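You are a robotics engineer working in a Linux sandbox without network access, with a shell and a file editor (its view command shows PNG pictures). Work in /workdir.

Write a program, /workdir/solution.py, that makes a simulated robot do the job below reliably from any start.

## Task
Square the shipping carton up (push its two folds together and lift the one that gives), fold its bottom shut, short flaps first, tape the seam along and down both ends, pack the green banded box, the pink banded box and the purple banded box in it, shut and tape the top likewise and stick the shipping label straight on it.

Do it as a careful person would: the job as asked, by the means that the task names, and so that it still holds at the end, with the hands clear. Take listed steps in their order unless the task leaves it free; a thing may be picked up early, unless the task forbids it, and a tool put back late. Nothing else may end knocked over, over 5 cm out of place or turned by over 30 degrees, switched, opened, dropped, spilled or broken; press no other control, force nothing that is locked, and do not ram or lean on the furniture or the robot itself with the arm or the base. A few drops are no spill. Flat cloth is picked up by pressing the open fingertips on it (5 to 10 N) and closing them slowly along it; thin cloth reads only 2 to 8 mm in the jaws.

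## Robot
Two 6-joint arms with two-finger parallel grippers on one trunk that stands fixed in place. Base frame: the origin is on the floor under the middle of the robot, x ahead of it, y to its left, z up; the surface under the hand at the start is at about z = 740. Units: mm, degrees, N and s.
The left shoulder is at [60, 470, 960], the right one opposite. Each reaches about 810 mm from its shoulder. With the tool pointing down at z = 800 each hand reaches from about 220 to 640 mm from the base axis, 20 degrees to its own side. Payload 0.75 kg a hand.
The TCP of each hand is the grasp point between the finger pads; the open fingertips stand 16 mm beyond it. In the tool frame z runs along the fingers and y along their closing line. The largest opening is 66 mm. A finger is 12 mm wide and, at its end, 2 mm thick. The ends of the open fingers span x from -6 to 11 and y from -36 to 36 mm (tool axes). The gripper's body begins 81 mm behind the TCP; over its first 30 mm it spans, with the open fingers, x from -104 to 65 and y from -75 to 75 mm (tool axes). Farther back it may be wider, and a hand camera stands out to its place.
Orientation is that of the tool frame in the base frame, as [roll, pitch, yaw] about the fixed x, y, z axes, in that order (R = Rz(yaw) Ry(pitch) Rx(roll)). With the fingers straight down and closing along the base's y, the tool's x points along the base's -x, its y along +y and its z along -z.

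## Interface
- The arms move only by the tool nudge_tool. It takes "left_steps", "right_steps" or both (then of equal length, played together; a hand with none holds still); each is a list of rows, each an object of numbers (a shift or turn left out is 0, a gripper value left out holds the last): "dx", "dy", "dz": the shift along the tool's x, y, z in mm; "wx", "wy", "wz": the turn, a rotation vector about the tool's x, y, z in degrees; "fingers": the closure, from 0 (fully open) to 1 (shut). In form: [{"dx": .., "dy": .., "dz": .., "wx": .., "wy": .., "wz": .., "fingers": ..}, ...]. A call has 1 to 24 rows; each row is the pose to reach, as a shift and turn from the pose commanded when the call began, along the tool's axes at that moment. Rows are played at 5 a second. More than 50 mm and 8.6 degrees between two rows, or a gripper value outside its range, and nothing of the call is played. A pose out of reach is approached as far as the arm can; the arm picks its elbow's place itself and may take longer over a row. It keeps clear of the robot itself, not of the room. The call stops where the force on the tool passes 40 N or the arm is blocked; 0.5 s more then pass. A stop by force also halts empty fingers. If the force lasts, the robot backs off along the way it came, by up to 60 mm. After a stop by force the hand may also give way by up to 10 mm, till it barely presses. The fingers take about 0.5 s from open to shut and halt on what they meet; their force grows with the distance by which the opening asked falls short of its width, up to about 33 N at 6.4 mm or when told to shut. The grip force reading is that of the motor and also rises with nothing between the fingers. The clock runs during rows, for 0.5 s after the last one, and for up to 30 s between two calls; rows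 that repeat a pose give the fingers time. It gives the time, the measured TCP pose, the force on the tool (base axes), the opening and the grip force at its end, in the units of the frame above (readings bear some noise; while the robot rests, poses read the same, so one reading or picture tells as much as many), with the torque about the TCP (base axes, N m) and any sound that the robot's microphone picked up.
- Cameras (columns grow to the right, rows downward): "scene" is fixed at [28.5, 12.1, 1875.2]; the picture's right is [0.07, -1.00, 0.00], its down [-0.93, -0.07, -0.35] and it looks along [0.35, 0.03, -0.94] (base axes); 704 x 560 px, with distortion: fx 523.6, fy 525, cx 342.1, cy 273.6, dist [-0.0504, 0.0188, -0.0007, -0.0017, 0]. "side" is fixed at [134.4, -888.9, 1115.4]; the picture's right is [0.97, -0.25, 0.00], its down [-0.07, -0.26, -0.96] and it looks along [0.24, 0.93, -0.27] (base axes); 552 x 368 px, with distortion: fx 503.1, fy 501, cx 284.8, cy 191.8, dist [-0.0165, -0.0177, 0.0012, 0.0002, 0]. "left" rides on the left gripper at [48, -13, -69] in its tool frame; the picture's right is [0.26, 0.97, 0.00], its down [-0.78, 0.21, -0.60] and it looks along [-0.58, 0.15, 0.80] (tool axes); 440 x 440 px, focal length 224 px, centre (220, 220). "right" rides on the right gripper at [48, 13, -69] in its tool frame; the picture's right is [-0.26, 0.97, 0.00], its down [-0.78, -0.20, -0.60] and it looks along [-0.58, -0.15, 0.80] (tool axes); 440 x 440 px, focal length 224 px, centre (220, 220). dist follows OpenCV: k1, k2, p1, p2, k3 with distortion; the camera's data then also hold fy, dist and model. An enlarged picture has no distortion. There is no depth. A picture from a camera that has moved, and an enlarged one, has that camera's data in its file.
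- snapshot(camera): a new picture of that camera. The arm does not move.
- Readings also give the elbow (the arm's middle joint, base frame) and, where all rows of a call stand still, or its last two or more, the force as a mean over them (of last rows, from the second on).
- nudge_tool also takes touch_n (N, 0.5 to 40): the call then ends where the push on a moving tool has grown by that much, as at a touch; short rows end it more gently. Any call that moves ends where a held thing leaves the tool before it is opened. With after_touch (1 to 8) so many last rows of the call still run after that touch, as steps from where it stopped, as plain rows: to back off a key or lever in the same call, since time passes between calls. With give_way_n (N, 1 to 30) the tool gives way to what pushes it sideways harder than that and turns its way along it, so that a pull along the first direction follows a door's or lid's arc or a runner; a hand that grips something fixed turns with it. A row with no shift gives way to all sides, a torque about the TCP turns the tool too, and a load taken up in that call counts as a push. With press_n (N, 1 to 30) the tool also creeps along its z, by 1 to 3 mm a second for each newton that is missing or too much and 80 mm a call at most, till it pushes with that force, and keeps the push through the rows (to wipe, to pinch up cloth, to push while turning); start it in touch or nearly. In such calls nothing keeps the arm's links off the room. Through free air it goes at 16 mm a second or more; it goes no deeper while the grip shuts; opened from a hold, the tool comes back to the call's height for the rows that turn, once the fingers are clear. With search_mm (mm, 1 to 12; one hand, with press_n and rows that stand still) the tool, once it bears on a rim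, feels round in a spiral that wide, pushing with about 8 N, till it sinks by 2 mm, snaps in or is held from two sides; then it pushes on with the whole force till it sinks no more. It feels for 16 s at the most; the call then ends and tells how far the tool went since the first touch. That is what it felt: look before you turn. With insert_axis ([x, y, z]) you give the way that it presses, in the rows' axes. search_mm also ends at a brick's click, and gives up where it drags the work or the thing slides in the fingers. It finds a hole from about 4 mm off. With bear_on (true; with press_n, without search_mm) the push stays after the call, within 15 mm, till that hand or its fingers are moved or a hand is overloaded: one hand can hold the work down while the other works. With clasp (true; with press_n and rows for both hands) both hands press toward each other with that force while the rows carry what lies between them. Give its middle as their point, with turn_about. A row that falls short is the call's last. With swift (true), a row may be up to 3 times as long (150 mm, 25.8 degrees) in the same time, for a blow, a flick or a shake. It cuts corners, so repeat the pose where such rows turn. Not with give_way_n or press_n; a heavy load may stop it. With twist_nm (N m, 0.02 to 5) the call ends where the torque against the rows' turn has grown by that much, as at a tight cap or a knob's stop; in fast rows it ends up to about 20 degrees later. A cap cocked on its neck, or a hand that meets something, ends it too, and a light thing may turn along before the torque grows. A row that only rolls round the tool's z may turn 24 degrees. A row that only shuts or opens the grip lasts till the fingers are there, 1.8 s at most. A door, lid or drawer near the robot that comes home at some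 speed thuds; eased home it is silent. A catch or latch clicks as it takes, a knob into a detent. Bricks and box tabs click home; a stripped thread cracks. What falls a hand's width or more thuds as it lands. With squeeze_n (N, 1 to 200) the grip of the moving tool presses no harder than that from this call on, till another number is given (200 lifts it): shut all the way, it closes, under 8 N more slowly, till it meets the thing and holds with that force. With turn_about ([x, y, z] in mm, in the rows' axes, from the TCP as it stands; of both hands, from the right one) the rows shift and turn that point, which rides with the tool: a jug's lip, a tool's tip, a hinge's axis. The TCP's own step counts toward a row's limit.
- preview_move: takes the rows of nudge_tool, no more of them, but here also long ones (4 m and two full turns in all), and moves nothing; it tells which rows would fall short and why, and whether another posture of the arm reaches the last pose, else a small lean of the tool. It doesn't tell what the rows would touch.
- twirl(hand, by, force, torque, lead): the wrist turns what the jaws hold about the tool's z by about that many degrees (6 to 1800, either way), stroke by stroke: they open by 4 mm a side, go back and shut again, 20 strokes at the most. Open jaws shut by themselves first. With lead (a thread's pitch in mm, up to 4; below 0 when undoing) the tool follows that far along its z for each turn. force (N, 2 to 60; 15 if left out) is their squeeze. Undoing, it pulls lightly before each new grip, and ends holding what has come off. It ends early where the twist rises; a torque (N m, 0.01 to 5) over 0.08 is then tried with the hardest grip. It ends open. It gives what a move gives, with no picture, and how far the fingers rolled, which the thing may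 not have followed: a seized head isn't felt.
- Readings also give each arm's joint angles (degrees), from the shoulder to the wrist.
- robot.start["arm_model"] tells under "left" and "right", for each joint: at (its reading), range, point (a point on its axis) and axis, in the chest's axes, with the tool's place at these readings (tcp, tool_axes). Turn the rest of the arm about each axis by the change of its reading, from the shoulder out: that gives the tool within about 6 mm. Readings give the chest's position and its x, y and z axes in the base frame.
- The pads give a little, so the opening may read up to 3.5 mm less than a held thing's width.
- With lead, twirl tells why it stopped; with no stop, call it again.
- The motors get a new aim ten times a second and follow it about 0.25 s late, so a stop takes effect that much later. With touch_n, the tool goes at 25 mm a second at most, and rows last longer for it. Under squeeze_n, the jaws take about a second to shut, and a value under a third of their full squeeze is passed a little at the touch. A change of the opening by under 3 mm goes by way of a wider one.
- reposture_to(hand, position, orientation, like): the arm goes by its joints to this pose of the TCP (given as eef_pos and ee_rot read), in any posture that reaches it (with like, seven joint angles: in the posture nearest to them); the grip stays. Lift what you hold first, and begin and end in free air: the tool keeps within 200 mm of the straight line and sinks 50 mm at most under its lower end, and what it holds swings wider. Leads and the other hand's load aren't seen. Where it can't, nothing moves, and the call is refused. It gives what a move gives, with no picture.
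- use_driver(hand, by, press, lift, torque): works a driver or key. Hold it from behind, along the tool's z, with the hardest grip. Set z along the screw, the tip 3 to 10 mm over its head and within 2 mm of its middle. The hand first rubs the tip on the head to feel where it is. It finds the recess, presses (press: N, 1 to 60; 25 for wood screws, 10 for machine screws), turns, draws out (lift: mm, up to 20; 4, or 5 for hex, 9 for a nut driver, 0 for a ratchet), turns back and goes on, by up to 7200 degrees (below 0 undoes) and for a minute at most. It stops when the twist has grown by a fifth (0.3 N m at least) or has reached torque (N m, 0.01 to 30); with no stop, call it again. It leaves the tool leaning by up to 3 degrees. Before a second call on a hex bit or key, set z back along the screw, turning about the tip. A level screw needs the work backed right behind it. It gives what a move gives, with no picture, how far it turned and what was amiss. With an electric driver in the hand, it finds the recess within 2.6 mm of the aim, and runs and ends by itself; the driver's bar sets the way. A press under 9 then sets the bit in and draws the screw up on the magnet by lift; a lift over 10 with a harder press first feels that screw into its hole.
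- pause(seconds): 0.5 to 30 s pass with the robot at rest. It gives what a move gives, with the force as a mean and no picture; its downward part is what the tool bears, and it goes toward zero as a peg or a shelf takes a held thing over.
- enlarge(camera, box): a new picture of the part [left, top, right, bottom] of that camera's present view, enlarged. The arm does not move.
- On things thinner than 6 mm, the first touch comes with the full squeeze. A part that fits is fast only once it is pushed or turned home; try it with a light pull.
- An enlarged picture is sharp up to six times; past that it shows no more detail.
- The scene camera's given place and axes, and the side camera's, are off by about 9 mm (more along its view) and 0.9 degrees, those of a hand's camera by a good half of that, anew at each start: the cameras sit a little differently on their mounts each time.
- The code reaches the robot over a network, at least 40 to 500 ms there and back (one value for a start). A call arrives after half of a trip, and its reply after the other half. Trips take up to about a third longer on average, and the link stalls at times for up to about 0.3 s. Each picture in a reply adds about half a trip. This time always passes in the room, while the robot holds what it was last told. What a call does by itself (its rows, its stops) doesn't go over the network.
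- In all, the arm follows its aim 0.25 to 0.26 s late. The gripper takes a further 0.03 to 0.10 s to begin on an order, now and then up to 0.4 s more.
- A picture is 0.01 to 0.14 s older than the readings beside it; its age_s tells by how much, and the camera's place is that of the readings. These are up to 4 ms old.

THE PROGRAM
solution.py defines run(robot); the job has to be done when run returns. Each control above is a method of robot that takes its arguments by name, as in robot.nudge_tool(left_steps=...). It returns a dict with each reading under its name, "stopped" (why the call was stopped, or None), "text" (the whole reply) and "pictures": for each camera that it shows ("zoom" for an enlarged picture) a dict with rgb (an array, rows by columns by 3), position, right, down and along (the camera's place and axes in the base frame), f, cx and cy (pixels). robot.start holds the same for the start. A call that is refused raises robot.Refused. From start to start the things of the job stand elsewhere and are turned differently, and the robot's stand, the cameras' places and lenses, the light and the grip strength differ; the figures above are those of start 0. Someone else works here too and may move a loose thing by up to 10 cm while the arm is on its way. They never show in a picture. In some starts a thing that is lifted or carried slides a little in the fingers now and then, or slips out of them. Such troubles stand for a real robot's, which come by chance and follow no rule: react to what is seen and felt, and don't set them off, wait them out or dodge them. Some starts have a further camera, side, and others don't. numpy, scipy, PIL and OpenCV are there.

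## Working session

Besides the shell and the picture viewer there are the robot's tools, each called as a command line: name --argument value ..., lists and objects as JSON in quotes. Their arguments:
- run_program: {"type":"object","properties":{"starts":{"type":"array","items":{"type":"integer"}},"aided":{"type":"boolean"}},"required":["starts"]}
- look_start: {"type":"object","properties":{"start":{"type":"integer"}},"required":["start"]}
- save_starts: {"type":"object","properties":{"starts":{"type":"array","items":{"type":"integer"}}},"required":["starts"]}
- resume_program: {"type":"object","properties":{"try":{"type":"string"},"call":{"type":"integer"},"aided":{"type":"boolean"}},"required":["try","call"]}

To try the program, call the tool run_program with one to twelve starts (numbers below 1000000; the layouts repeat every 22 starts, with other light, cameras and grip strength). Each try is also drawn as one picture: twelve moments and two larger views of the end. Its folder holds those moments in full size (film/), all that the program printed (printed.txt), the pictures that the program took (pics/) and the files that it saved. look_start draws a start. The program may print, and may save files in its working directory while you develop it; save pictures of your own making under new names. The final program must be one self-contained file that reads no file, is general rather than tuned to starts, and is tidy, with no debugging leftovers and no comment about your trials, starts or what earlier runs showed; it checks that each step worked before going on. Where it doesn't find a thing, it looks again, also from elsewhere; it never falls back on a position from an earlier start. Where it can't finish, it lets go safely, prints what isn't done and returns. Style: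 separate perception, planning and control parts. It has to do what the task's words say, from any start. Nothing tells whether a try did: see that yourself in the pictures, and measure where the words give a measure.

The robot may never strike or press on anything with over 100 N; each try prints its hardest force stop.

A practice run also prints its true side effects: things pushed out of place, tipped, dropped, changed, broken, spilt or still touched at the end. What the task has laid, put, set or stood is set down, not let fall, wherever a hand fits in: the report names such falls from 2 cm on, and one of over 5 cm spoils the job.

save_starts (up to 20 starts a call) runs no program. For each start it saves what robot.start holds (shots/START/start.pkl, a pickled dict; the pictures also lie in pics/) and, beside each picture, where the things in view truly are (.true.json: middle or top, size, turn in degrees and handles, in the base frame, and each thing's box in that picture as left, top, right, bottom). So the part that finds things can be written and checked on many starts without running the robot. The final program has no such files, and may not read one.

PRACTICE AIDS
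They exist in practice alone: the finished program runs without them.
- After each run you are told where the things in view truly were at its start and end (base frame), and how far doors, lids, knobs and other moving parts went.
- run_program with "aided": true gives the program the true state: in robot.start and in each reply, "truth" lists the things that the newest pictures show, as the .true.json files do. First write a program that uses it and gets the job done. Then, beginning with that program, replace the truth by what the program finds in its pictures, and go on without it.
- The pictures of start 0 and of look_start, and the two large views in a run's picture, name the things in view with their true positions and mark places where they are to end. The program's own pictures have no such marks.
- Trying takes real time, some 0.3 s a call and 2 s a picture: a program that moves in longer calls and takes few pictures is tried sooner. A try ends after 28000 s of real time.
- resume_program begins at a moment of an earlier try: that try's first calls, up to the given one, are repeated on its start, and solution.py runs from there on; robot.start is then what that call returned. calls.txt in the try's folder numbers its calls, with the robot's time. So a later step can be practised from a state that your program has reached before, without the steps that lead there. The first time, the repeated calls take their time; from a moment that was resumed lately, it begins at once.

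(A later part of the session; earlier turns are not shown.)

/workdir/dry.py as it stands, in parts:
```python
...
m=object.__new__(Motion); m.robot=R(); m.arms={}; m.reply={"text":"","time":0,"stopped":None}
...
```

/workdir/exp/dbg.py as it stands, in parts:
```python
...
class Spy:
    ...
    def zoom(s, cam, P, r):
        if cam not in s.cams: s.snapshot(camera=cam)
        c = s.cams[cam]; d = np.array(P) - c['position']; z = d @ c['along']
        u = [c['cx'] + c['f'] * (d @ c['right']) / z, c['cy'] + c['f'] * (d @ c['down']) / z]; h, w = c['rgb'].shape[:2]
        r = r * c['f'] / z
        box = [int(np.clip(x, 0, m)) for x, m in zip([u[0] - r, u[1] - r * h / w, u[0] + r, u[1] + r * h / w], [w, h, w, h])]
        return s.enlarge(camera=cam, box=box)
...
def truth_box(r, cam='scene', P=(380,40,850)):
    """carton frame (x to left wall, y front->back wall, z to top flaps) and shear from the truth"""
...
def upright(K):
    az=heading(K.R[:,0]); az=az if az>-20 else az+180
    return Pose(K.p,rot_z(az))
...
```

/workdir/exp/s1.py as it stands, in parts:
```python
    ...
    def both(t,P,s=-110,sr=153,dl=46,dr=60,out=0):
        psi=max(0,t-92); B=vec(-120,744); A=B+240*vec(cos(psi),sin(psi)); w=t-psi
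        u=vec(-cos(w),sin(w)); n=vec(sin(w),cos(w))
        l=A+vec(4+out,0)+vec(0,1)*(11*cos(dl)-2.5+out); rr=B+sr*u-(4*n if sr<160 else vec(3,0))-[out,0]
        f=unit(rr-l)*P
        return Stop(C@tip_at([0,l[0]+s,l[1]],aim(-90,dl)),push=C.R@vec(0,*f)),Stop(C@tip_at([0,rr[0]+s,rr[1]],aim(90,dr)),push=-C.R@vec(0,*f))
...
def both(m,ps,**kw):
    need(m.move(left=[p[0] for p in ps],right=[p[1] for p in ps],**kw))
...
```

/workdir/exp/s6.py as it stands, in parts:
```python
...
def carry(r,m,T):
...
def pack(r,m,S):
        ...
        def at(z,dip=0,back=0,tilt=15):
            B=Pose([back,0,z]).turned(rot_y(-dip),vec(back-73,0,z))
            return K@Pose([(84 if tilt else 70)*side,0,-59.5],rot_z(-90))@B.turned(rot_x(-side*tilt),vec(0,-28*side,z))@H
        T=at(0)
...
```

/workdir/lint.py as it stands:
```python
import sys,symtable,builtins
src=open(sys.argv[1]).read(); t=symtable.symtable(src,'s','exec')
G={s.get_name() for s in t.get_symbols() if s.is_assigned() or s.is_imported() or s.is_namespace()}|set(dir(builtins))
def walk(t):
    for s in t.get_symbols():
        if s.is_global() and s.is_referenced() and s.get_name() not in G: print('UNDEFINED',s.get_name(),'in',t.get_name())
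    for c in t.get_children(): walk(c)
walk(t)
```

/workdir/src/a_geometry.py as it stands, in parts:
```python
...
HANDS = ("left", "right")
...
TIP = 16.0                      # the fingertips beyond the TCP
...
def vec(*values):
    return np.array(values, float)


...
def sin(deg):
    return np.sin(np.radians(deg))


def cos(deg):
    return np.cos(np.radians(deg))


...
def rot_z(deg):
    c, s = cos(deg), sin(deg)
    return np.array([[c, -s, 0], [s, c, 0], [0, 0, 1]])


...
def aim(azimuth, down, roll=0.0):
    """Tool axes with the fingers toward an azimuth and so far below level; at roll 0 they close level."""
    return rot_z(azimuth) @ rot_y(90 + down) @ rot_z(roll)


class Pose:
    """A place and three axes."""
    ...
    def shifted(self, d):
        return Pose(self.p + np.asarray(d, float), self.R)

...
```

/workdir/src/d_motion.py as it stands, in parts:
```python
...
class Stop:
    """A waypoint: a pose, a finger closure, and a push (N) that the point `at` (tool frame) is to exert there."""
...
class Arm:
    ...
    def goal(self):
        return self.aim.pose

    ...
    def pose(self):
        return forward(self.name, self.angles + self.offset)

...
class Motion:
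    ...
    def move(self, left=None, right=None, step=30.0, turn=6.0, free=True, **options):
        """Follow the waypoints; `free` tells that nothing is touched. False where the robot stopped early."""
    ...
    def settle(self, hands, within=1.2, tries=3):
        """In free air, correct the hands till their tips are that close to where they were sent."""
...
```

```bash
cd /workdir; cat exp/s1.py exp/s2.py exp/s3.py exp/s4.py exp/s5.py; cat mk.sh dry.py lg.sh pv.sh
```

```text
def need(ok):
    if not ok: raise Trouble('stopped')
def square(r,m,S):
    x=365
    RL=aim(-90,88); RR=aim(90,88)
    m.move(left=Stop(tip_at([x,300,950],RL),0),right=Stop(tip_at([x,-190,950],RR),0))
    m.move(left=tip_at([x,290,800],RL),right=tip_at([x,-187,770],RR))
    m.move(right=tip_at([x,-187,745],RR),step=8)
    m.move(right=tip_at([x,-150,745],RR),step=6)
    m.move(right=tip_at([x,-165,790],RR))
    C=frame(r); r.state()
    def L(v,z,dl,P=0,s=0): return Stop(C@tip_at([0,v+s,z],aim(-90,dl)),push=C.R@vec(0,-P,0))
    def R(v,z,dr,P=0,s=0,up=0): return Stop(C@tip_at([0,v+s,z],aim(90,dr)),push=C.R@vec(0,P,up))
    want=748.7
    for k in range(4):
        m.move(left=L(136,765,90),right=R(-299,765,75))
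        zr=want
        for j in range(3):
            m.move(left=L(134,743.5,90),right=R(-296,zr,75),step=5,free=j==0)
            m.move(left=L(126,743.5,90,3),right=R(-287,zr,75,3),step=4,free=False)
            e=m.right.tip[2]-want
            if abs(e)<0.6: break
            zr-=e
        for z,P,dr in ((0,7,75),(20,9,72),(45,11,66),(70,12,64),(70,15,64),(90,18,64)):
            ok=m.move(left=L(126,743.5,90,P),right=R(126-np.sqrt(413**2-(z+7)**2),zr+z,dr,P,up=0),step=6,turn=3,free=False)
            d=np.linalg.norm(m.left.tip-m.right.tip); log('>>',want,z,P,'d %.1f'%d,m.left.force,m.right.force)
            if d<410 or not ok: break
        th=truth_box(r)[1]
        if th>8: break
        want+=-1.2 if d<400 else 1.2
        m.move(right=R(-287,zr+10*(d<400),75,1),left=L(126,743.5,90,1),step=6,free=False)
        m.move(left=L(136,765,90),right=R(-299,765,75),step=6); C=frame(r)
    need(th>8)
    def both(t,P,s=-110,sr=153,dl=46,dr=60,out=0):
        psi=max(0,t-92); B=vec(-120,744); A=B+240*vec(cos(psi),sin(psi)); w=t-psi
        u=vec(-cos(w),sin(w)); n=vec(sin(w),cos(w))
        l=A+vec(4+out,0)+vec(0,1)*(11*cos(dl)-2.5+out); rr=B+sr*u-(4*n if sr<160 else vec(3,0))-[out,0]
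        f=unit(rr-l)*P
        return Stop(C@tip_at([0,l[0]+s,l[1]],aim(-90,dl)),push=C.R@vec(0,*f)),Stop(C@tip_at([0,rr[0]+s,rr[1]],aim(90,dr)),push=-C.R@vec(0,*f))
    def go(ps):
        need(m.move(left=[p[0] for p in ps],right=[p[1] for p in ps],step=10,turn=4,free=False))
    go([both(t,P,np.interp(t,[30,80],[0,-110]),np.interp(t,[60,85],[165,153]),np.interp(t,[25,70],[85,46]),np.interp(t,[30,88],[64,60])) for t,P in ((35,7),(50,5),(60,4),(70,3),(80,3),(90,3))])
    for hold in (12,10,10):
        go([both(t,3) for t in np.r_[np.arange(90,141,10)]]); truth_box(r)
        r.pause(seconds=hold)
        go([both(t,2*(t>92)) for t in (130,120,110,100,92)]+[both(92,0,out=20)]); K,th=truth_box(r)
        if th>84: break
    need(th>84)
def clamp(K,P,out=0,lift=0,psi=35,pivot=aim(90,45)):
    """K: x along the carton to the left hand, z where the left hand's back is"""
    x=K.R[:,0]
    return (Stop(K@tip_at([124.5+out,0,lift],aim(180,psi)),0,push=-x*P),
            Stop(tip_at(K@vec(-124.5-out,0,0)+Z*lift,pivot),1,push=x*P))
def both(m,ps,**kw):
    need(m.move(left=[p[0] for p in ps],right=[p[1] for p in ps],**kw))
def stand(r,m,S):
    K=upright(truth_box(r)[0])
    both(m,[clamp(K,0,22)]); m.settle(HANDS,2)
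    both(m,[clamp(K,0),clamp(K,6)],step=5,free=False); truth_box(r)
    def at(f,up=14): return Pose([*(K.p[:2]+(vec(385,40)-K.p[:2])*f/90),740+86*cos(f)+149*sin(f)+up],rot_z(90)@rot_x(f))
    both(m,[clamp(at(f),6) for f in (0,15,30,45)],step=10,turn=5,free=False); truth_box(r)
    both(m,[clamp(at(f),6) for f in (60,75,90)],step=10,turn=5,free=False); truth_box(r)
    both(m,[clamp(at(90,-2),6),clamp(at(90,-2),0)],step=4,free=False); truth_box(r)
    both(m,[clamp(at(90,0),0,25)],step=8); truth_box(r)
STAGES=[square,stand]
def on_flap(K,out,f,s,R,P=0,side=0,gap=0,fingers=1):
    """tip on a flap's outer face. out: outward unit vector in K"""
    half,h=(121.75,60.7) if out[0] else (84.25,64.5)
    o=vec(*out,0); n=o*cos(f)+Z*sin(f); p=o*half+Z*h+s*(Z*cos(f)-o*sin(f))+n*(3.75+gap)+side*np.cross(Z,o)
    return Stop(K@tip_at(p,R),fingers,push=-K.R@n*P)
def shorts(r,m,S):
    K,th=truth_box(r); K=upright(K)
    def at(f,P=0,gap=0,s=None):
        s=s or np.interp(f,[30,60,135],[60,50,32]); R=aim(-90,np.interp(f,[30,100],[65,80]))
        return on_flap(K,(1,0),f,s,R,P,-12,gap),on_flap(K,(-1,0),f,s,R,P,12,gap)
    m.move(left=m.left.goal.shifted([0,50,60]),right=m.right.goal.shifted([0,-50,60]))
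    both(m,[at(0,0,75),at(0,0,32)]); m.settle(HANDS,2)
    both(m,[at(f,2) for f in range(0,61,15)],step=8,free=False); truth_box(r)
    both(m,[at(f,3) for f in (75,90,105,120,135,151)],step=8,free=False); truth_box(r)
    r.pause(seconds=22); truth_box(r)
    both(m,[at(f,1,s=34) for f in (120,100)]+[at(70,s=50),at(25,0,30)],step=10,free=False); truth_box(r)
def longs(r,m,S):
    K,th=truth_box(r); K=upright(K)
    def at(f,P=0,gap=0,s=62): return on_flap(K,(0,-1),f,s,aim(165,35),P,35,gap),on_flap(K,(0,1),f,s,aim(-35,45),P,-35,gap)
    l,rr=at(0,0,30); x=K.R[:,0]; y=K.R[:,1]
    both(m,[(Stop(Pose(l.pose.p+x*190+y*100,l.pose.R)),Stop(rr.pose.shifted(-x*210-y*100))),(Stop(l.pose.shifted(x*150)),Stop(rr.pose.shifted(-x*190))),(l,rr)]); m.settle(HANDS,2); truth_box(r)
    for fs in ((0,10,20),(30,45),(60,75,90)):
        both(m,[at(f,3) for f in fs],step=8,free=False); truth_box(r)
    r.pause(seconds=20); truth_box(r)
    both(m,[at(f,1) for f in (80,60)]+[at(45),at(45,0,30)],step=10,free=False); truth_box(r)
STAGES=[square,stand,shorts,longs]
def creep(r,m,S):
    K,th=truth_box(r); K=upright(K)
    def at(f,P=0,gap=0,s=None):
        s=s or np.interp(f,[60,135],[45,32]); R=aim(-90,np.interp(f,[30,100],[65,80]))
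        return on_flap(K,(1,0),f,s,R,P,-12,gap),on_flap(K,(-1,0),f,s,R,P,12,gap)
    for top,n in ((135,2),(135,4),(150,1)):
        both(m,[at(f,3) for f in (60,90,105,120,top)],step=8,free=False)
        for k in range(n): r.pause(seconds=30)
        truth_box(r)
        both(m,[at(f,1,s=34) for f in (120,100)]+[at(70,s=45),at(45,0,10)],step=10,free=False); truth_box(r)
    r.pause(seconds=30);truth_box(r)
def shift(r,m,S):
    K,th=truth_box(r); K=upright(K); x=K.R[:,0]; T=Pose([385,0,K.p[2]],rot_z(148))
    def c(K,P,out=0,lift=0):
        a=heading(K.R[:,0]); x=K.R[:,0]
        return (Stop(tip_at(K@vec(125+out,0,15+lift),aim(np.interp(a,[90,148],[-95,-73]),30)),1,push=-x*P),
                Stop(tip_at(K@vec(-125-out,0,15+lift),aim(np.interp(a,[90,148],[90,115]),30)),1,push=x*P))
    m.move(left=m.left.goal.shifted(x*150+Z*20),right=m.right.goal.shifted(-x*210+Z*20))
    both(m,[c(K,0,50,70),c(K,0,22)]); m.settle(HANDS,2)
    both(m,[c(K,0),c(K,6)],step=5,free=False)
    both(m,[c(K.shifted(Z*10),6)]+[c(K.toward(T,t).shifted(Z*10),6) for t in (.25,.5,.75,1)]+[c(T.shifted(-Z*2),6),c(T.shifted(-Z*2),0)],step=10,turn=4,free=False)
    both(m,[c(T,0,25)],step=8); truth_box(r)
RO=vec(138,-52,775)
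def gun_at(K,x,z,lean,y=0):
    xg=-(sin(lean)*X+cos(lean)*Z); R=np.c_[xg,np.cross(Y,xg),Y]
    return K@Pose(vec(x,y,z)-R@RO,R)
def fetch(r,m,S):
    K,th=truth_box(r); K=upright(K); S['K']=K
    G=Pose([411,-275,0],rot_z(5)); H=Pose([-50,-17.5,771],aim(0,58,180)); g=G@H; S['H']=H; S['g']=g
    m.move(right=m.right.goal.shifted([20,-100,100]))
    m.move(right=[Stop(p,0.3) for p in m.sweep('right',g.shifted([0,0,170]))],turn=8)
    m.move(right=g.shifted([0,0,60]));m.settle(['right'])
    m.move(right=g,step=10); m.grip('right',1); log('>> w',m.right.width)
    m.right.load,m.right.load_at=2,H.inverse()@vec(-50,-17,775)
    N=vec(148,-52,746); up=lambda p,d,yaw=0: (G@Pose().turned(rot_z(yaw)@rot_y(p),N)).shifted(d)@H
    m.move(right=[up(p,[-p*.8,0,0]) for p in range(10,61,10)],step=12,turn=4,free=False)
    m.right.load,m.right.load_at=4,H.inverse()@vec(20,-10,775)
    m.move(right=[up(68,[-80,10,40]),up(75,[-130,30,110],-35),up(85,[-130,50,170],-80),gun_at(K,-185,60,-10,110)@H],step=15,turn=5)
    hold=lambda z,P=0: Stop(K@tip_at([25,0,z],aim(180,55)),0,push=-Z*P)
    m.move(left=[m.left.goal.shifted(Z*170),hold(160)]); m.settle(['left'])
    m.move(left=[hold(100,3),hold(68,8)],step=8,free=False); truth_box(r)
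def tape(r,m,S):
    K,th=truth_box(r); K=upright(K); H=S['H']; RT=H.inverse()@RO
    def P(x,z,l,f=(0,0)): return Stop(gun_at(K,x,z,l)@H,push=K.R@vec(f[0],0,f[1]),at=RT)
    def look(tag,rad=110):
        p=m.right.pose@RT; r.zoom('side',p,rad); g=r.T.get('red tape gun',{})
        log('>>',tag,'roller',K.inverse()@p,'gun',H@(m.right.pose.inverse()@vec(*g.get('centre',[0,0,0])))-[0,0,775],g.get('yaw'),g.get('tilt'),[v for k,v in r.T.items() if 'tape' in k and 'gun' not in k])
    m.move(right=[P(-165,30,-10),P(-160,11,-15)],step=15); m.settle(['right']); look('before')
    m.move(right=P(-136.5,11,-15,(4,0)),step=4,free=False); look('touch')
    m.move(right=P(-136.5,64,-15,(3,0)),step=5,free=False); look('up')
    m.move(right=[P(-133,74,-12,(2,-1)),P(-123,79.3,-10,(0,-3)),P(-70,79.3,0,(0,-4))],step=5,free=False); look('top'); truth_box(r)
STAGES=[square,stand,shorts,creep,longs,shift,fetch,tape]
def tape2(r,m,S):
    K,th=truth_box(r); K=upright(K); H=S['H']; RT=H.inverse()@RO
    def P(x,z,l,f=(0,0)): return Stop(gun_at(K,x,z,l)@H,push=K.R@vec(f[0],0,f[1]),at=RT)
    def look(tag,rad=110,cam='side'):
        p=m.right.pose@RT; r.zoom(cam,p,rad); g=r.T.get('red tape gun',{})
        log('>>',tag,'roller',K.inverse()@p,'gun',H@(m.right.pose.inverse()@vec(*g.get('centre',[0,0,0])))-[0,0,775],g.get('yaw'),g.get('tilt'),[v for k,v in r.T.items() if 'tape' in k and 'gun' not in k])
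    hold=lambda z,P=0: Stop(K@tip_at([30,-58,z],aim(115,40)),1,push=-Z*P)
    m.move(left=[m.left.goal.shifted(Z*40),hold(100)]); m.move(left=hold(69,8),step=6,free=False); truth_box(r)
    m.move(right=P(20,79.3,15,(0,-4)),step=6,free=False); look('mid')
    m.move(right=P(118,79.3,35,(0,-4)),step=6,turn=3,free=False); look('end',160)
    m.move(right=[P(123,79.3,45,(0,-3)),P(132,75,52,(-2,-2)),P(136.5,64,56,(-3,0))],step=4,turn=3,free=False); look('corner')
    m.move(right=P(136.5,11,56,(-3,0)),step=5,free=False); look('down'); truth_box(r)
    for l in (48,42,36):
        m.move(right=P(136.5+max(0,49-l)*.4,11,l,(-3,0)),step=3,turn=2,free=False); look(l,70)
    m.move(right=P(175,11,45),step=5,free=False); look('off'); truth_box(r)
    m.move(right=[P(190,130,30)]); m.move(left=hold(140)); look('clear',250); r.zoom('scene',K.p,200); truth_box(r)
STAGES=[square,stand,shorts,creep,longs,shift,fetch,tape,tape2]
def tools(r,m,S):
    K,th=truth_box(r); K=upright(K); H=S['H'].shifted([0,5,0]); RT=H.inverse()@RO; m.right.load=2.6
    def P(x,z,l,f=(0,0)): return Stop(gun_at(K,x,z,l)@H,push=K.R@vec(f[0],0,f[1]),at=RT)
    def look(tag,rad=0,cam='side'):
        p=m.right.pose@RT
        if rad: r.zoom(cam,p,rad)
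        log('>>',tag,'roller',K.inverse()@p,[l for l in m.reply['text'].split('\n') if 'heard' in l])
    return K,P,look
def tape(r,m,S):
    K,P,look=tools(r,m,S)
    m.move(left=Stop(K@tip_at([25,0,68],aim(180,55)),0,push=-Z*14),free=False)
    m.move(right=[P(-165,30,-10),P(-160,8,-15)],step=15); m.settle(['right']); look('before')
    m.move(right=P(-136.5,8,-15,(5,0)),step=4,free=False); look('touch')
    m.move(right=P(-136.5,56,-15,(5,0)),step=5,free=False); look('up')
    m.move(right=[P(-136.5,62,-15,(1.2,0)),P(-134,80,-12,(1.2,0)),P(-116,82,-10,(0,0))],step=4,free=False); look('corner')
    m.move(right=P(-114,79.3,-10,(0,-6)),step=5,free=False); look('press',70)
    m.move(right=P(-50,79.3,-5,(0,-6)),step=5,free=False); look('top',110)
    hold=lambda z,P=0: Stop(K@tip_at([30,-58,z],aim(115,40)),1,push=-Z*P)
    m.move(left=[Stop(m.left.goal),m.left.goal.shifted(Z*40),hold(100)]); m.move(left=hold(69,13),step=6,free=False)
    for x in (20,110):
        m.move(right=P(x,79.3,np.interp(x,[-60,110],[-5,40]),(0,-6)),step=5,turn=3,free=False); look(x)
    look('end',110)
def tape2(r,m,S):
    K,P,look=tools(r,m,S)
    m.move(right=[P(120,80,45,(0,-1)),P(138,78,52),P(141,58,58)],step=4,turn=3,free=False); look('corner')
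    m.move(right=P(136.5,56,58,(-5,0)),step=4,free=False); look('press',110)
    for z in (30,-5):
        m.move(right=P(136.5,z,58,(-5,0)),step=5,free=False); look(z)
    look('down',110); truth_box(r)
    for l in (50,44,38,32):
        m.move(right=P(136.5+max(0,49-l)*.5,-5,l,(-4,0)),step=3,turn=2,free=False); look(l,70)
    m.move(right=P(175,0,45),step=5,free=False); look('off',110); truth_box(r)
STAGES=[square,stand,shorts,creep,longs,shift,fetch,tape,tape2]
def tape2(r,m,S):
    K,P,look=tools(r,m,S); l=56
    m.move(right=[P(120,80,45,(0,-1)),P(138,78,52),P(143,60,l),P(141,44,l)],step=5,turn=4,free=False); look('free')
    m.move(right=P(136.5,42,l,(-5,0)),step=4,free=False); look('press')
    for z in (28,14,0,-12):
        m.move(right=P(136.5,z,l,(-5,0)),step=5,free=False); look(z)
    for l in (50,45,40):
        m.move(right=P(136.5+max(0,49-l)*.5,-12,l,(-5,0)),step=6,turn=2,free=False); look(l)
    m.move(right=P(160,0,45),step=6,turn=4,free=False); look('off')
    for z in (30,60,90,120):
        m.move(right=P(170,z,30),step=10,turn=4,free=False); look(z)
    m.move(right=P(-60,120,0),step=30,turn=6)
    m.move(left=[Stop(m.left.goal),Stop(m.left.goal.shifted(Z*60),0),K@tip_at([200,-40,100],aim(160,35))]); r.snapshot(camera='left'); r.zoom('left',K@vec(123,0,30),90); r.zoom('side',K@vec(-123,0,40),90)
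STAGES=[square,stand,shorts,creep,longs,shift,fetch,tape,tape2]
#!/bin/bash
# mk.sh "exp files" [run-number stage]
cd /workdir; cat src/[a-y]_*.py exp/dbg.py $(for e in $1; do echo exp/$e.py; done) > solution.py
if [ -n "$2" ]; then f=$(ls runs/$2_*/ck_$3.txt); echo "RESUME='$(cut -d' ' -f2 $f)'" >> solution.py; echo resume $(dirname $f) call $(cut -d' ' -f1 $f); else echo "RESUME=None" >> solution.py; fi
python3 lint.py solution.py
# dry run of solution.py's stages on a perfect robot: reach only.  dry.py x y z az  (nominal carton per stage given in DRY)
import sys,os,numpy as np
os.chdir('/workdir/tmp'); G={'__name__':'x'}; exec(open('/workdir/solution.py').read(),G)
globals().update({k:v for k,v in G.items() if k[0]!='_'})
P1=Pose([392,44,888],rot_z(87)); P2=Pose([385,0,888],rot_z(148)); low=lambda K:K.shifted([0,0,-81.5])
DRY={'shorts':P1,'longs':P1,'shift':P1,'fetch':P2,'tape':P2,**eval(sys.argv[1] if len(sys.argv)>1 else '{}')}
name,n,arms,S=Unp(io.BytesIO(base64.b64decode(RESUME))).load()
class R:
    n=0;fresh=set();start=None;T={'red tape gun':0,**{'%d banded'%i:dict(centre=np.array([319.+100*i,460,800]),yaw=83,tilt=0) for i in range(3)}}
    def __getattr__(s,k): return lambda *a,**kw: None
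m=object.__new__(Motion); m.robot=R(); m.arms={}; m.reply={"text":"","time":0,"stopped":None}
for h in HANDS: a=m.arms[h]=object.__new__(Arm); a.load,a.load_at=0,np.zeros(3); a.__dict__.update(arms[h])
m.left,m.right=m.arms['left'],m.arms['right']; worst={}
def play(self,rows,free,options):
    for h in rows:
        a=self.arms[h]; plan=a.commands(rows[h],free)
        for q,_,_ in plan:
            w=worst.setdefault(h,[999,0,999]); w[0]=min(w[0],joint_margin(q)); w[1]=max(w[1],np.linalg.norm(arm_points(h,q)[1]-SHOULDER[h])); w[2]=min(w[2],abs(q[4]))
        a.aim,a.goal_angles=rows[h][-1],plan[-1][0]; a.angles=a.goal_angles-a.offset
    return True
Motion.play=play; Motion.grip=lambda s,*a,**k:22; G['log']=lambda *a:None
for f in STAGES[[f.__name__ for f in STAGES].index(name)+1:]:
    G['truth_box']=lambda *a,**k:(DRY[f.__name__],90); worst.clear(); f(m.robot,m,S)
    print(f.__name__,'margin/reach/q5',{h:np.round(w) for h,w in worst.items()})
#!/bin/bash
# show log of the last run from the first line that matches $1
f=$(ls -d /workdir/runs/* | tail -1)/log.txt
sed -n "/${1:->>}/,\$p" $f | sed 's/ q .*//; s/ w6[56]\..//' | cut -c1-${2:-150}
#!/bin/bash
# pv.sh cols height 'sed range' [glob] : montage of the last run's pictures
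cd /workdir; rm -f tmp/v.png; R=$(ls -d runs/* | tail -1)/pics; python3 mm.py $1 $2 $(ls $R/${4:-*zoom}.png | sed -n "$3")
```

```bash
cd /workdir; sed -i 's/rot_x(-side\*tilt),vec(0,-28\*side,z)/rot_x(side*tilt),vec(0,-28*side,z)/' exp/s6.py; ./mk.sh "s1 s2 s3 s4 s5 s6" 039 flip; python3 dry.py "{k:Pose([370,80,806.5],rot_z(90)) for k in ('longs2','pack','lid')}"
```

```text
resume runs/039_start14 call 209
pack margin/reach/q5 {'left': array([ 31., 591.,  41.])}
lid margin/reach/q5 {'left': array([ 31., 384.,  39.]), 'right': array([ 37., 489.,  39.])}
longs2 margin/reach/q5 {'left': array([ 33., 517.,  60.]), 'right': array([ 32., 507.,  12.])}
```

resume_program --try "039_start14" --call 209 --aided true

```text
start 14: the program ran to its end; ended at 783 s after 86 calls; force stops 0; side effects: none; picture: runs/040_start14/film.png
truly, at the start (base frame, mm): shipping carton middle [378.0, 113.0, 742.0], turned -90.0 degrees; green banded box middle [517.0, 448.0, 800.0], turned 81.0 degrees; shipping carton inside top [319.0, 113.0, 826.0], turned -90.0 degrees; pink banded box middle [418.0, 461.0, 800.0], turned 83.0 degrees; purple banded box middle [319.0, 473.0, 800.0], turned 85.0 degrees; shipping label middle [413.0, -417.0, 821.0], turned -90.0 degrees; shipping carton back bottom flap middle [271.0, -52.0, 751.0], turned to 0.0 degrees (shut 90.0, open 0.0); shipping carton back wall middle [378.0, -52.0, 751.0], turned to 178.0 degrees (shut 90.0, open 0.0); shipping carton right bottom flap middle [275.0, -90.0, 745.0], turned to -0.0 degrees (shut 90.0, open 0.0); shipping carton front bottom flap middle [271.0, 113.0, 742.0], turned to 0.0 degrees (shut 90.0, open 0.0); goods board middle [418.0, 461.0, 743.0], turned 83.0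 degrees; shipping carton left bottom flap middle [275.0, 151.0, 749.0], turned to 0.0 degrees (shut 90.0, open 0.0); shipping carton right wall middle [378.0, -90.0, 745.0], turned to 2.0 degrees (shut 90.0, open 0.0); shipping carton left wall middle [378.0, 150.0, 749.0], turned to 2.0 degrees (shut 90.0, open 0.0); shipping carton back top flap middle [485.0, -52.0, 751.0], turned to 0.0 degrees (shut 90.0, open 0.0); shipping carton front top flap middle [485.0, 113.0, 742.0], turned to 0.0 degrees (shut 90.0, open 0.0)
truly, at the end (base frame, mm): shipping carton middle [433.0, 101.0, 806.0], turned -116.0 degrees; green banded box middle [353.0, 134.0, 797.0], turned -26.0 degrees; pink banded box middle [395.0, 208.0, 801.0], turned -26.0 degrees; purple banded box middle [325.0, 57.0, 801.0], turned -24.0 degrees; shipping label middle [413.0, -417.0, 821.0], turned -90.0 degrees; shipping carton left top flap middle [395.0, 214.0, 891.0], turned to 56.1 degrees (shut 90.0, open 0.0); shipping carton left wall middle [409.0, 246.0, 806.0], turned to 88.2 degrees (shut 90.0, open 0.0); shipping carton back top flap middle [283.0, 170.0, 913.0], turned to 5.6 degrees (shut 90.0, open 0.0); shipping carton right top flap middle [319.0, 65.0, 873.0], turned to 82.5 degrees (shut 90.0, open 0.0); shipping carton front top flap middle [433.0, 101.0, 913.0], turned to -0.4 degrees (shut 90.0, open 0.0); shipping carton right wall middle [302.0, 27.0, 806.0], turned to 88.2 degrees (shut 90.0, open 0.0); shipping carton back wall middle [279.0, 171.0, 806.0], turned to 91.8 degrees (shut 90.0, open 0.0); shipping carton left bottom flap middle [392.0, 208.0, 745.0], turned to 89.7 degrees (shut 90.0, open 0.0); goods board middle [418.0, 461.0, 743.0], turned 83.0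 degrees; red tape gun middle [415.0, -268.0, 775.0], turned 5.0 degrees; shipping carton right bottom flap middle [320.0, 65.0, 745.0], turned to 89.7 degrees (shut 90.0, open 0.0)
truly, parts that move: shipping carton back bottom flap turns from 90 (shut) to 0 (open) degrees: 0 at the start, 0 to 90.2 on the way, 90 at the end; shipping carton back wall turns from 90 (shut) to 0 (open) degrees: 178 at the start, 91.8 to 178 on the way, 91.8 at the end; shipping carton right bottom flap turns from 90 (shut) to 0 (open) degrees: -0 at the start, -0 to 90 on the way, 89.7 at the end; shipping carton front bottom flap turns from 90 (shut) to 0 (open) degrees: 0 at the start, 0 to 90.2 on the way, 90 at the end; shipping carton left bottom flap turns from 90 (shut) to 0 (open) degrees: 0 at the start, 0 to 90 on the way, 89.7 at the end; shipping carton right wall turns from 90 (shut) to 0 (open) degrees: 2 at the start, 2 to 88.2 on the way, 88.2 at the end; shipping carton left wall turns from 90 (shut) to 0 (open) degrees: 2 at the start, 2 to 88.2 on the way, 88.2 at the end; shipping carton back top flap turns from 90 (shut) to 0 (open) degrees: 0 at the start, -1.5 to 28 on the way, 5.6 at the end
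TROUBLE the left arm cannot reach [552. 260. 942.]
```

```bash
cd /workdir; ./lg.sh '>>' 170 | grep -v '^  #.* r tip' | cut -c1-200 | tail -75
```

```text
  #221 t657 l tip 370 12 1078 err -1.4 1.9 3.6 r1.3 F -7 17 -10 w54.0
  #222 t658 l tip 370 12 1078 err -2.1 1.1 3.3 r0.5 F -7 17 -10 w54.0
  #223 t659 l tip 370 12 1078 err -1.3 -1.9 4.7 r0.8 F -4 6 -4 w54.0
  #224 t660 l tip 370 12 1078 err -2.1 0.1 -5.6 r0.9 F -6 14 -9 w54.0
  #225 t663 l tip 376 11 1015 err 1.2 1.0 5.7 r1.0 F -10 18 -9 w54.0
  #228 t666 l tip 384 21 855 err 1.3 -1.0 5.2 r1.0 F -1 -2 1 w54.0
  #229 t667 l tip 384 21 855 err 0.3 -0.1 2.8 r0.4 F -4 4 1 w54.0
  #230 t669 l tip 384 21 838 err 3.6 -0.7 3.0 r0.6 F 1 -1 3 w54.0
#231 >> box [365.5  80.  806.3] az 86.9 x_z 0.0 up [  0   0 100] fit 0.5 th 88 baB=90 frB=90 leB=90 riB=90 baT=-0 frT=-1 riT=-0
>> [('gree', array([ 371.4, -136. ,   -6.3]), 0), ('pink', array([380.9, -36.6,  -6.3]), 0), ('purp', array([-70.6,  -2.4,   2.7]), 15)]
  #233 t674 l tip 376 29 988 err 1.8 -1.7 1.4 r0.5 F 0 -2 -7
  #234 t676 l tip 384 336 985 err 0.5 -2.1 6.1 r1.1 F 10 -4 0
  #235 t680 l tip 420 479 985 err 3.8 1.8 2.6 r0.6 F -10 1 -4
  #236 t681 l tip 420 479 870 err 2.0 0.8 2.1 r0.7 F 2 0 4
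  #237 t682 l tip 420 479 870 err 0.8 -0.0 0.3 r0.2 F 1 0 4
  #238 t684 l tip 420 479 835 err 0.2 -1.5 -1.0 r0.2 F 1 -1 5
>> w 54.3
  #240 t687 l tip 420 479 965 err -2.2 -1.3 -3.6 r1.0 F 1 0 -8 w54.3
#241 >> box [365.6  79.8 806.3] az 86.9 x_z -0.1 up [  0   0 100] fit 0.5 th 88 frB=90 riB=90 baT=-0 frT=-1 leT=-0 riT=-0
  #242 t691 l tip 374 150 1078 err -1.9 1.4 0.8 r1.2 F -6 8 -6 w54.3
  #243 t692 l tip 374 150 1078 err -0.9 -1.7 2.2 r0.5 F -7 8 -7 w54.3
  #244 t693 l tip 374 150 1078 err -0.7 -1.3 -0.2 r0.4 F 1 -2 2 w54.3
  #245 t696 l tip 380 149 1015 err -0.0 0.9 2.3 r0.6 F -8 10 -6 w54.3
  #247 t699 l tip 387 139 855 err 4.6 0.7 3.5 r0.5 F 2 -2 2 w54.3
  #248 t700 l tip 387 139 855 err 2.9 -0.3 2.3 r0.4 F 1 -1 1 w54.3
  #249 t702 l tip 387 139 838 err 3.9 0.0 2.2 r0.8 F 1 -2 3 w54.3
#250 >> box [365.6  80.  806.4] az 86.9 x_z -0.0 up [  0   0 100] fit 0.5 th 88 baB=90 frB=90 leB=90 riB=90 baT=-1 frT=-1 leT=-0 riT=-0
>> [('gree', array([ 375.8, -131.3,   -6.3]), 0), ('pink', array([67.5, -3.8,  1.7]), 15), ('purp', array([-84.6,  -7. ,  -5.3]), 0)]
  #252 t707 l tip 379 132 988 err 1.1 0.2 -3.0 r0.8 F 1 -2 -6
  #253 t709 l tip 385 344 985 err 3.0 -1.0 2.3 r0.6 F 7 -6 2
  #254 t712 l tip 520 466 985 err -3.2 -2.7 0.1 r0.8 F -12 2 -3
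  #255 t713 l tip 520 466 870 err -1.5 -0.1 -1.3 r0.2 F 1 0 4
  #256 t714 l tip 520 466 870 err 0.2 -0.6 0.5 r0.2 F -11 1 0
  #257 t716 l tip 520 466 835 err 2.7 0.2 0.8 r0.2 F 1 -1 5
  #258 t717 l tip 520 466 835 err -0.9 0.7 -4.0 r0.4 F 14 -2 -3
>> w 54.1
  #260 t720 l tip 520 466 965 err 0.6 0.4 -4.8 r0.6 F 2 0 -8 w54.1
#261 >> box [365.6  79.9 806.2] az 86.9 x_z -0.0 up [  0   0 100] fit 0.5 th 88 frB=90 riB=90 baT=-1 frT=-1 leT=-0 riT=-0
  #262 t725 l tip 370 80 1078 err 3.1 1.2 4.0 r1.3 F -5 11 -8 w54.1
  #263 t726 l tip 370 80 1078 err 1.2 0.9 0.4 r0.7 F 1 -2 2 w54.1
  #264 t729 l tip 376 79 1015 err -1.0 -1.1 4.4 r0.6 F -8 12 -8 w54.1
  #266 t732 l tip 384 79 850 err 0.7 0.2 2.5 r0.8 F 1 -1 1 w54.1
  #267 t733 l tip 384 79 850 err -0.1 -1.3 3.3 r0.4 F -7 11 -2 w54.1
  #268 t735 l tip 384 79 833 err 0.2 0.8 0.0 r0.6 F 0 0 3 w54.1
#269 >> box [365.5  80.  806.2] az 86.9 x_z 0.0 up [  0   0 100] fit 0.5 th 88 baB=90 frB=90 leB=90 riB=90 baT=-2 frT=-1 riT=-0
>> [('gree', array([-1. ,  1.6, -2.2]), 1), ('pink', array([81.5, -4. , -5.2]), 0), ('purp', array([-84.6,  -7. ,  -5.2]), 0)]
  #271 t739 l tip 376 79 984 err -0.1 -0.7 -0.1 r0.3 F 2 -2 -6
  #272 t742 l tip 384 340 985 err -0.1 -0.4 3.3 r1.0 F 9 -3 3
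#273 >> box [365.5  79.9 806.2] az 86.9 x_z -0.0 up [  0   0 100] fit 0.5 th 88 riB=90 baT=-2 frT=-1 leT=-0 riT=-0
>> [('gree', array([-3. ,  1.4, -8.2]), 0), ('pink', array([81.4, -4.1, -5.2]), 0), ('purp', array([-84.7,  -7. ,  -5.2]), 0)]
>> checkpoint pack 273
>> ==== lid
#274 >> box [365.5  79.9 806.2] az 86.9 x_z -0.0 up [  0   0 100] fit 0.5 th 88 riB=90 baT=-2 frT=-1 leT=-0 riT=-0
  #275 t747 l tip 278 245 913 err 1.4 -1.4 -0.4 r0.9 F 1 0 5
  #276 t748 l tip 278 245 913 err -1.8 -0.2 0.2 r0.8 F 8 -1 -4
  #277 t752 l tip 274 161 867 err 2.5 -1.1 3.9 r0.8 F -3 4 6
#278 >> box [369.1  81.  806.1] az 88.1 x_z -0.0 up [  0   0 100] fit 0.6 th 88 frB=90 leB=90 riB=90 baT=-2 frT=-1 leT=95 riT=99
  #279 t754 l tip 294 160 867 err -0.2 -0.7 3.4 r0.4 F -7 2 5 w26.3
#280 >> box [369.1  81.  806.1] az 88.1 x_z 0.0 up [  0   0 100] fit 0.6 th 88 frB=90 leB=90 riB=90 baT=-2 frT=-1 leT=96 riT=99
  #281 t755 l tip 295 159 872 err -4.0 -2.2 1.9 r1.7 F -9 3 5 w26.3
#282 >> box [369.2  81.  806.2] az 88.2 x_z -0.0 up [  0   0 100] fit 0.6 th 88 frB=90 leB=90 riB=90 baT=7 frT=-1 leT=98 riT=99
  #283 t758 l tip 297 159 876 err -1.6 -0.7 1.4 r4.3 F -11 5 7 w27.9
#284 >> box [376.7  79.1 806.2] az 84.1 x_z 0.0 up [  0   0 100] fit 0.6 th 88 frB=90 leB=90 riB=90 baT=14 frT=-4 leT=97 riT=99
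  #285 t759 l tip 300 159 879 err 4.1 -1.5 8.8 r4.2 F 5 1 2 w25.9
     !! ['stopped in row 4 (left hand): the held thing left the tool; the commanded pose is now the measured one']
#286 >> box [375.   77.9 806.2] az 81.5 x_z -0.0 up [  0   0 100] fit 0.5 th 88 frB=90 leB=90 riB=90 baT=28 frT=-10 leT=86 riT=99
#290 >> box [375.   77.9 806.3] az 81.5 x_z -0.0 up [  0   0 100] fit 0.5 th 88 baB=90 frB=90 leB=90 baT=27 frT=-0 leT=86 riT=88
  #291 t781 l tip 293 229 886 err -3.8 -6.5 1.0 r0.8 F 8 -6 -1 w43.6
#292 >> box [346.  123.5 806.2] az 65.7 x_z 0.0 up [  0   0 100] fit 0.6 th 88 baB=90 frB=90 leB=90 baT=10 frT=-0 leT=90 riT=85
  #293 t783 l tip 378 310 936 err 0.2 0.3 2.2 r0.8 F 1 0 -6 w43.8
#294 >> box [355.8 136.5 806.3] az 63.8 x_z 0.0 up [  0   0 100] fit 0.6 th 88 baB=90 leB=90 baT=6 frT=-0 leT=56 riT=82
>> checkpoint lid 294
>> ==== longs2
#295 >> box [355.8 136.5 806.3] az 63.8 x_z 0.0 up [  0   0 100] fit 0.6 th 88 baB=90 leB=90 baT=6 frT=-0 leT=56 riT=82
>> TROUBLE the left arm cannot reach [552. 260. 942.]
```

View /workdir/runs/040_start14/film.png

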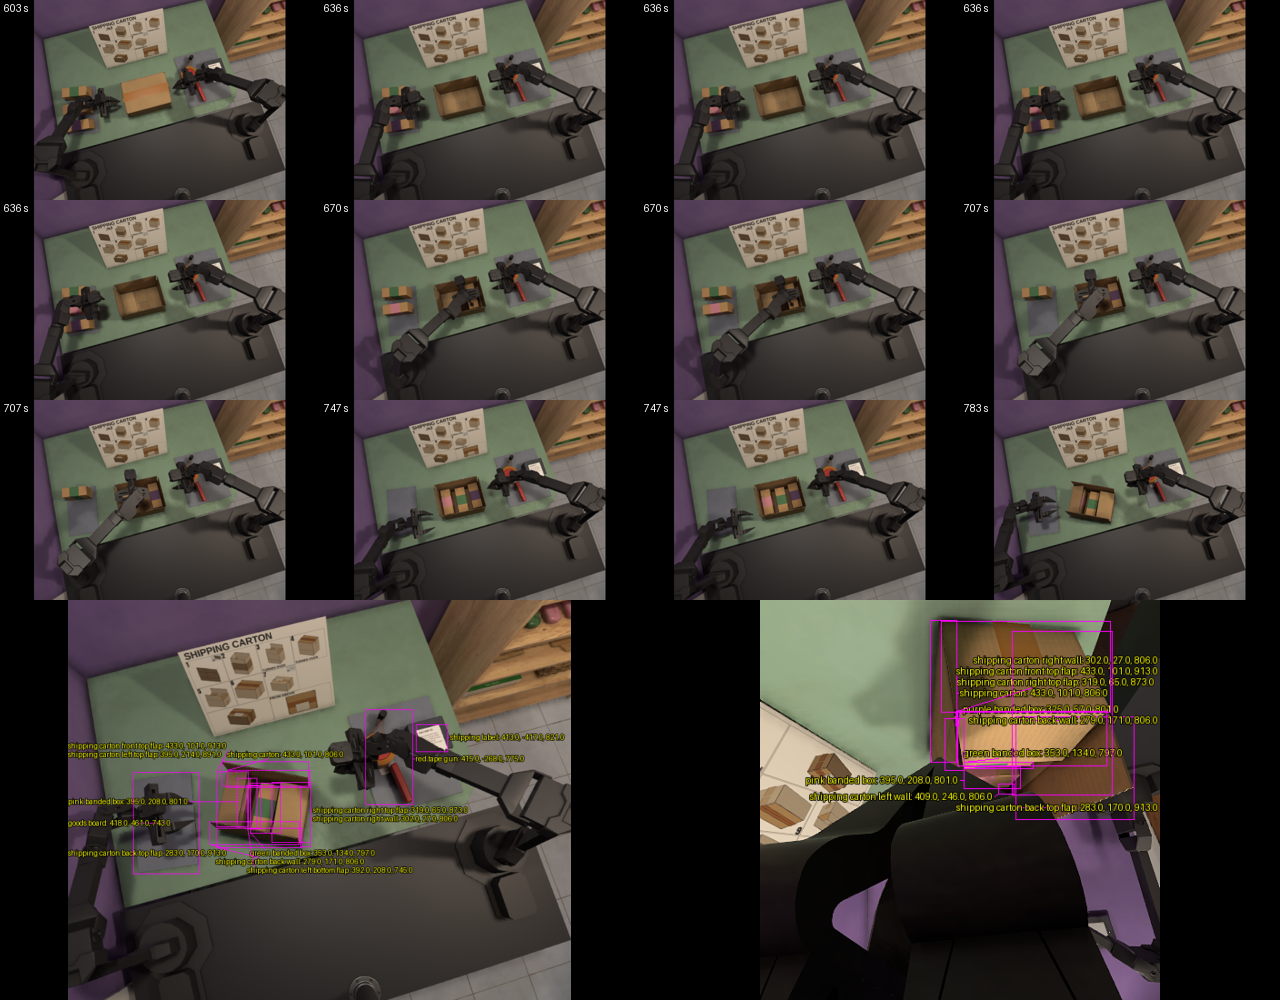

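```bash
cd /workdir; cat > exp/s7.py <<'EOF'
def touch(K,p,n,R,P=0,w=0,finger=1):
    """one finger (or both, shut) on the point p of a face with the normal n"""
    c=vec(4.5,finger*(w/2+1) if w else 0,TIP); lift=np.abs(R.T@n)@vec(6.5,1 if w else 2,0)
    return Stop(K@Pose(p+n*lift-R@c,R),1-w/66,push=-K.R@n*P,at=c)
def flap(out,f,s,side,gap=0):
    half,h=(121.75,60.7) if out[0] else (84.25,64.5)
    o=vec(*out,0); n=o*cos(f)+Z*sin(f)
    return o*half+Z*h+s*(Z*cos(f)-o*sin(f))+n*(1.75+gap)+side*np.cross(Z,o),n
def lid(r,m,S):
    K,th=truth_box(r); K=upright(K)
    def L(f,P=0,gap=0,rho=0,w=66): return touch(K,*flap((1,0),f,42,38,gap),aim(180,np.interp(f,[20,90],[30,37]),-rho),P,w)
    def R(f,P=0,gap=0): return touch(K,*flap((-1,0),f,46,10,gap),aim(0,np.interp(f,[20,90],[35,50])),P)
    l,rr=L(0,0,35),R(0,0,35)
    both(m,[(Stop(l.pose.shifted(Z*60+K.R@X*30),0),Stop(rr.pose.shifted(Z*60),1)),(l,rr)]); m.settle(HANDS,2)
    both(m,[(L(f,2),R(f,2)) for f in (0,15,30,45,60)]+[(L(f,3),R(f,3)) for f in (75,94)],step=8,free=False); truth_box(r)
    for rho,w in ((30,66),(55,66),(80,58)):
        m.move(left=L(94,3,0,rho,w),step=6,turn=5,free=False); truth_box(r)
    r.zoom('side',K@vec(0,0,70),200)
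    def near(f,P=0,gap=0): return touch(K,*flap((0,1),f,60,55,gap),aim(-35,45),P)
    def far(f,P=0,gap=0): return touch(K,*flap((0,-1),f,60,35,gap),aim(165,35),P)
    m.move(right=[R(94,0,3),Stop(R(80,0,30).pose.shifted(-K.R@X*90)),Stop(near(45,0,25).pose.shifted(-K.R@X*100)),near(45,0,25)],step=15,free=False); truth_box(r)
    m.move(right=near(50,2),step=6,free=False); truth_box(r)
    g=L(94,0,3,80,66)
    m.move(left=[g,Stop(g.pose.shifted(-g.pose.R[:,2]*45)),Stop(g.pose.shifted(-g.pose.R[:,2]*45+K.R@X*60))],step=8,free=False); truth_box(r)
    m.move(right=[near(f,3) for f in (60,75,90)],step=8,free=False); truth_box(r)
    m.move(left=[Stop(far(0,0,30).pose.shifted(K.R@X*150),1),far(0,0,30)]); m.settle(['left'],2)
    m.move(left=[far(f,3) for f in range(0,91,15)],step=8,free=False); truth_box(r)
    r.pause(seconds=20)
    both(m,[(far(f,1),near(f,1)) for f in (80,60)]+[(far(45),near(45)),(far(45,0,30),near(45,0,30))],step=10,free=False); truth_box(r)
    m.move(left=m.left.goal.shifted(K.R@X*150+Z*20),right=m.right.goal.shifted(-K.R@X*190+Z*20))
def over(r,m,S): carry(r,m,Pose([355,-25,0],rot_z(148)))
STAGES=[square,stand,shorts,creep,longs,shift,fetch,tape,tape2,putback,back,flip,pack,lid,over]
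EOF
./mk.sh "s1 s2 s3 s4 s5 s6 s7" 040 pack; python3 dry.py "{k:Pose([370,80,806.5],rot_z(90)) for k in ('over','pack','lid')}"
```

```text
resume runs/040_start14 call 273
lid margin/reach/q5 {'left': array([ 33., 519.,  43.]), 'right': array([ 39., 474.,  11.])}
over margin/reach/q5 {'left': array([ 47., 433.,   8.]), 'right': array([ 24., 541.,  19.])}
```

resume_program --try "040_start14" --call 273 --aided true

```text
start 14: the program ran to its end; ended at 830 s after 43 calls; force stops 0; side effects: none; picture: runs/041_start14/film.png
truly, at the start (base frame, mm): shipping carton middle [378.0, 113.0, 742.0], turned -90.0 degrees; green banded box middle [517.0, 448.0, 800.0], turned 81.0 degrees; shipping carton inside top [319.0, 113.0, 826.0], turned -90.0 degrees; pink banded box middle [418.0, 461.0, 800.0], turned 83.0 degrees; purple banded box middle [319.0, 473.0, 800.0], turned 85.0 degrees; shipping label middle [413.0, -417.0, 821.0], turned -90.0 degrees; shipping carton back bottom flap middle [271.0, -52.0, 751.0], turned to 0.0 degrees (shut 90.0, open 0.0); shipping carton back wall middle [378.0, -52.0, 751.0], turned to 178.0 degrees (shut 90.0, open 0.0); shipping carton right bottom flap middle [275.0, -90.0, 745.0], turned to -0.0 degrees (shut 90.0, open 0.0); shipping carton front bottom flap middle [271.0, 113.0, 742.0], turned to 0.0 degrees (shut 90.0, open 0.0); goods board middle [418.0, 461.0, 743.0], turned 83.0 degrees; shipping carton left bottom flap middle [275.0, 151.0, 749.0], turned to 0.0 degrees (shut 90.0, open 0.0); shipping carton right wall middle [378.0, -90.0, 745.0], turned to 2.0 degrees (shut 90.0, open 0.0); shipping carton left wall middle [378.0, 150.0, 749.0], turned to 2.0 degrees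 (shut 90.0, open 0.0); shipping carton back top flap middle [485.0, -52.0, 751.0], turned to 0.0 degrees (shut 90.0, open 0.0); shipping carton front top flap middle [485.0, 113.0, 742.0], turned to 0.0 degrees (shut 90.0, open 0.0)
truly, at the end (base frame, mm): shipping carton middle [414.0, 45.0, 806.0], turned -39.0 degrees; green banded box middle [362.0, -24.0, 797.0], turned 51.0 degrees; shipping carton inside top [362.0, -21.0, 748.0], turned -39.0 degrees; pink banded box middle [298.0, 31.0, 801.0], turned 53.0 degrees; purple banded box middle [436.0, -71.0, 801.0], turned 53.0 degrees; shipping label middle [413.0, -417.0, 821.0], turned -90.0 degrees; shipping carton right wall middle [459.0, -98.0, 806.0], turned to 88.3 degrees (shut 90.0, open 0.0); shipping carton left wall middle [268.0, 54.0, 806.0], turned to 88.3 degrees (shut 90.0, open 0.0); shipping carton right top flap middle [426.0, -73.0, 873.0], turned to 81.8 degrees (shut 90.0, open 0.0); shipping carton left top flap middle [295.0, 33.0, 892.0], turned to 54.1 degrees (shut 90.0, open 0.0); shipping carton right bottom flap middle [425.0, -73.0, 745.0], turned to 89.7 degrees (shut 90.0, open 0.0); red tape gun middle [415.0, -268.0, 775.0], turned 5.0 degrees; shipping carton back wall middle [313.0, -89.0, 806.0], turned to 91.7 degrees (shut 90.0, open 0.0); shipping carton back top flap middle [316.0, -86.0, 913.0], turned to 6.1 degrees (shut 90.0, open 0.0); shipping carton front top flap middle [414.0, 45.0, 913.0], turned to 1.1 degrees (shut 90.0, open 0.0); shipping carton back bottom flap middle [339.0, -57.0, 742.0], turned to 90.0 degrees (shut 90.0, open 0.0)
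truly, parts that move: shipping carton back bottom flap turns from 90 (shut) to 0 (open) degrees: 0 at the start, 0 to 90.1 on the way, 90 at the end; shipping carton back wall turns from 90 (shut) to 0 (open) degrees: 178 at the start, 91.7 to 178 on the way, 91.7 at the end; shipping carton right bottom flap turns from 90 (shut) to 0 (open) degrees: -0 at the start, -0 to 89.9 on the way, 89.7 at the end; shipping carton front bottom flap turns from 90 (shut) to 0 (open) degrees: 0 at the start, 0 to 90.1 on the way, 90 at the end; shipping carton left bottom flap turns from 90 (shut) to 0 (open) degrees: 0 at the start, 0 to 89.9 on the way, 89.7 at the end; shipping carton right wall turns from 90 (shut) to 0 (open) degrees: 2 at the start, 2 to 88.3 on the way, 88.3 at the end; shipping carton left wall turns from 90 (shut) to 0 (open) degrees: 2 at the start, 2 to 88.3 on the way, 88.3 at the end; shipping carton back top flap turns from 90 (shut) to 0 (open) degrees: 0 at the start, -1.6 to 19.6 on the way, 6.1 at the end
```

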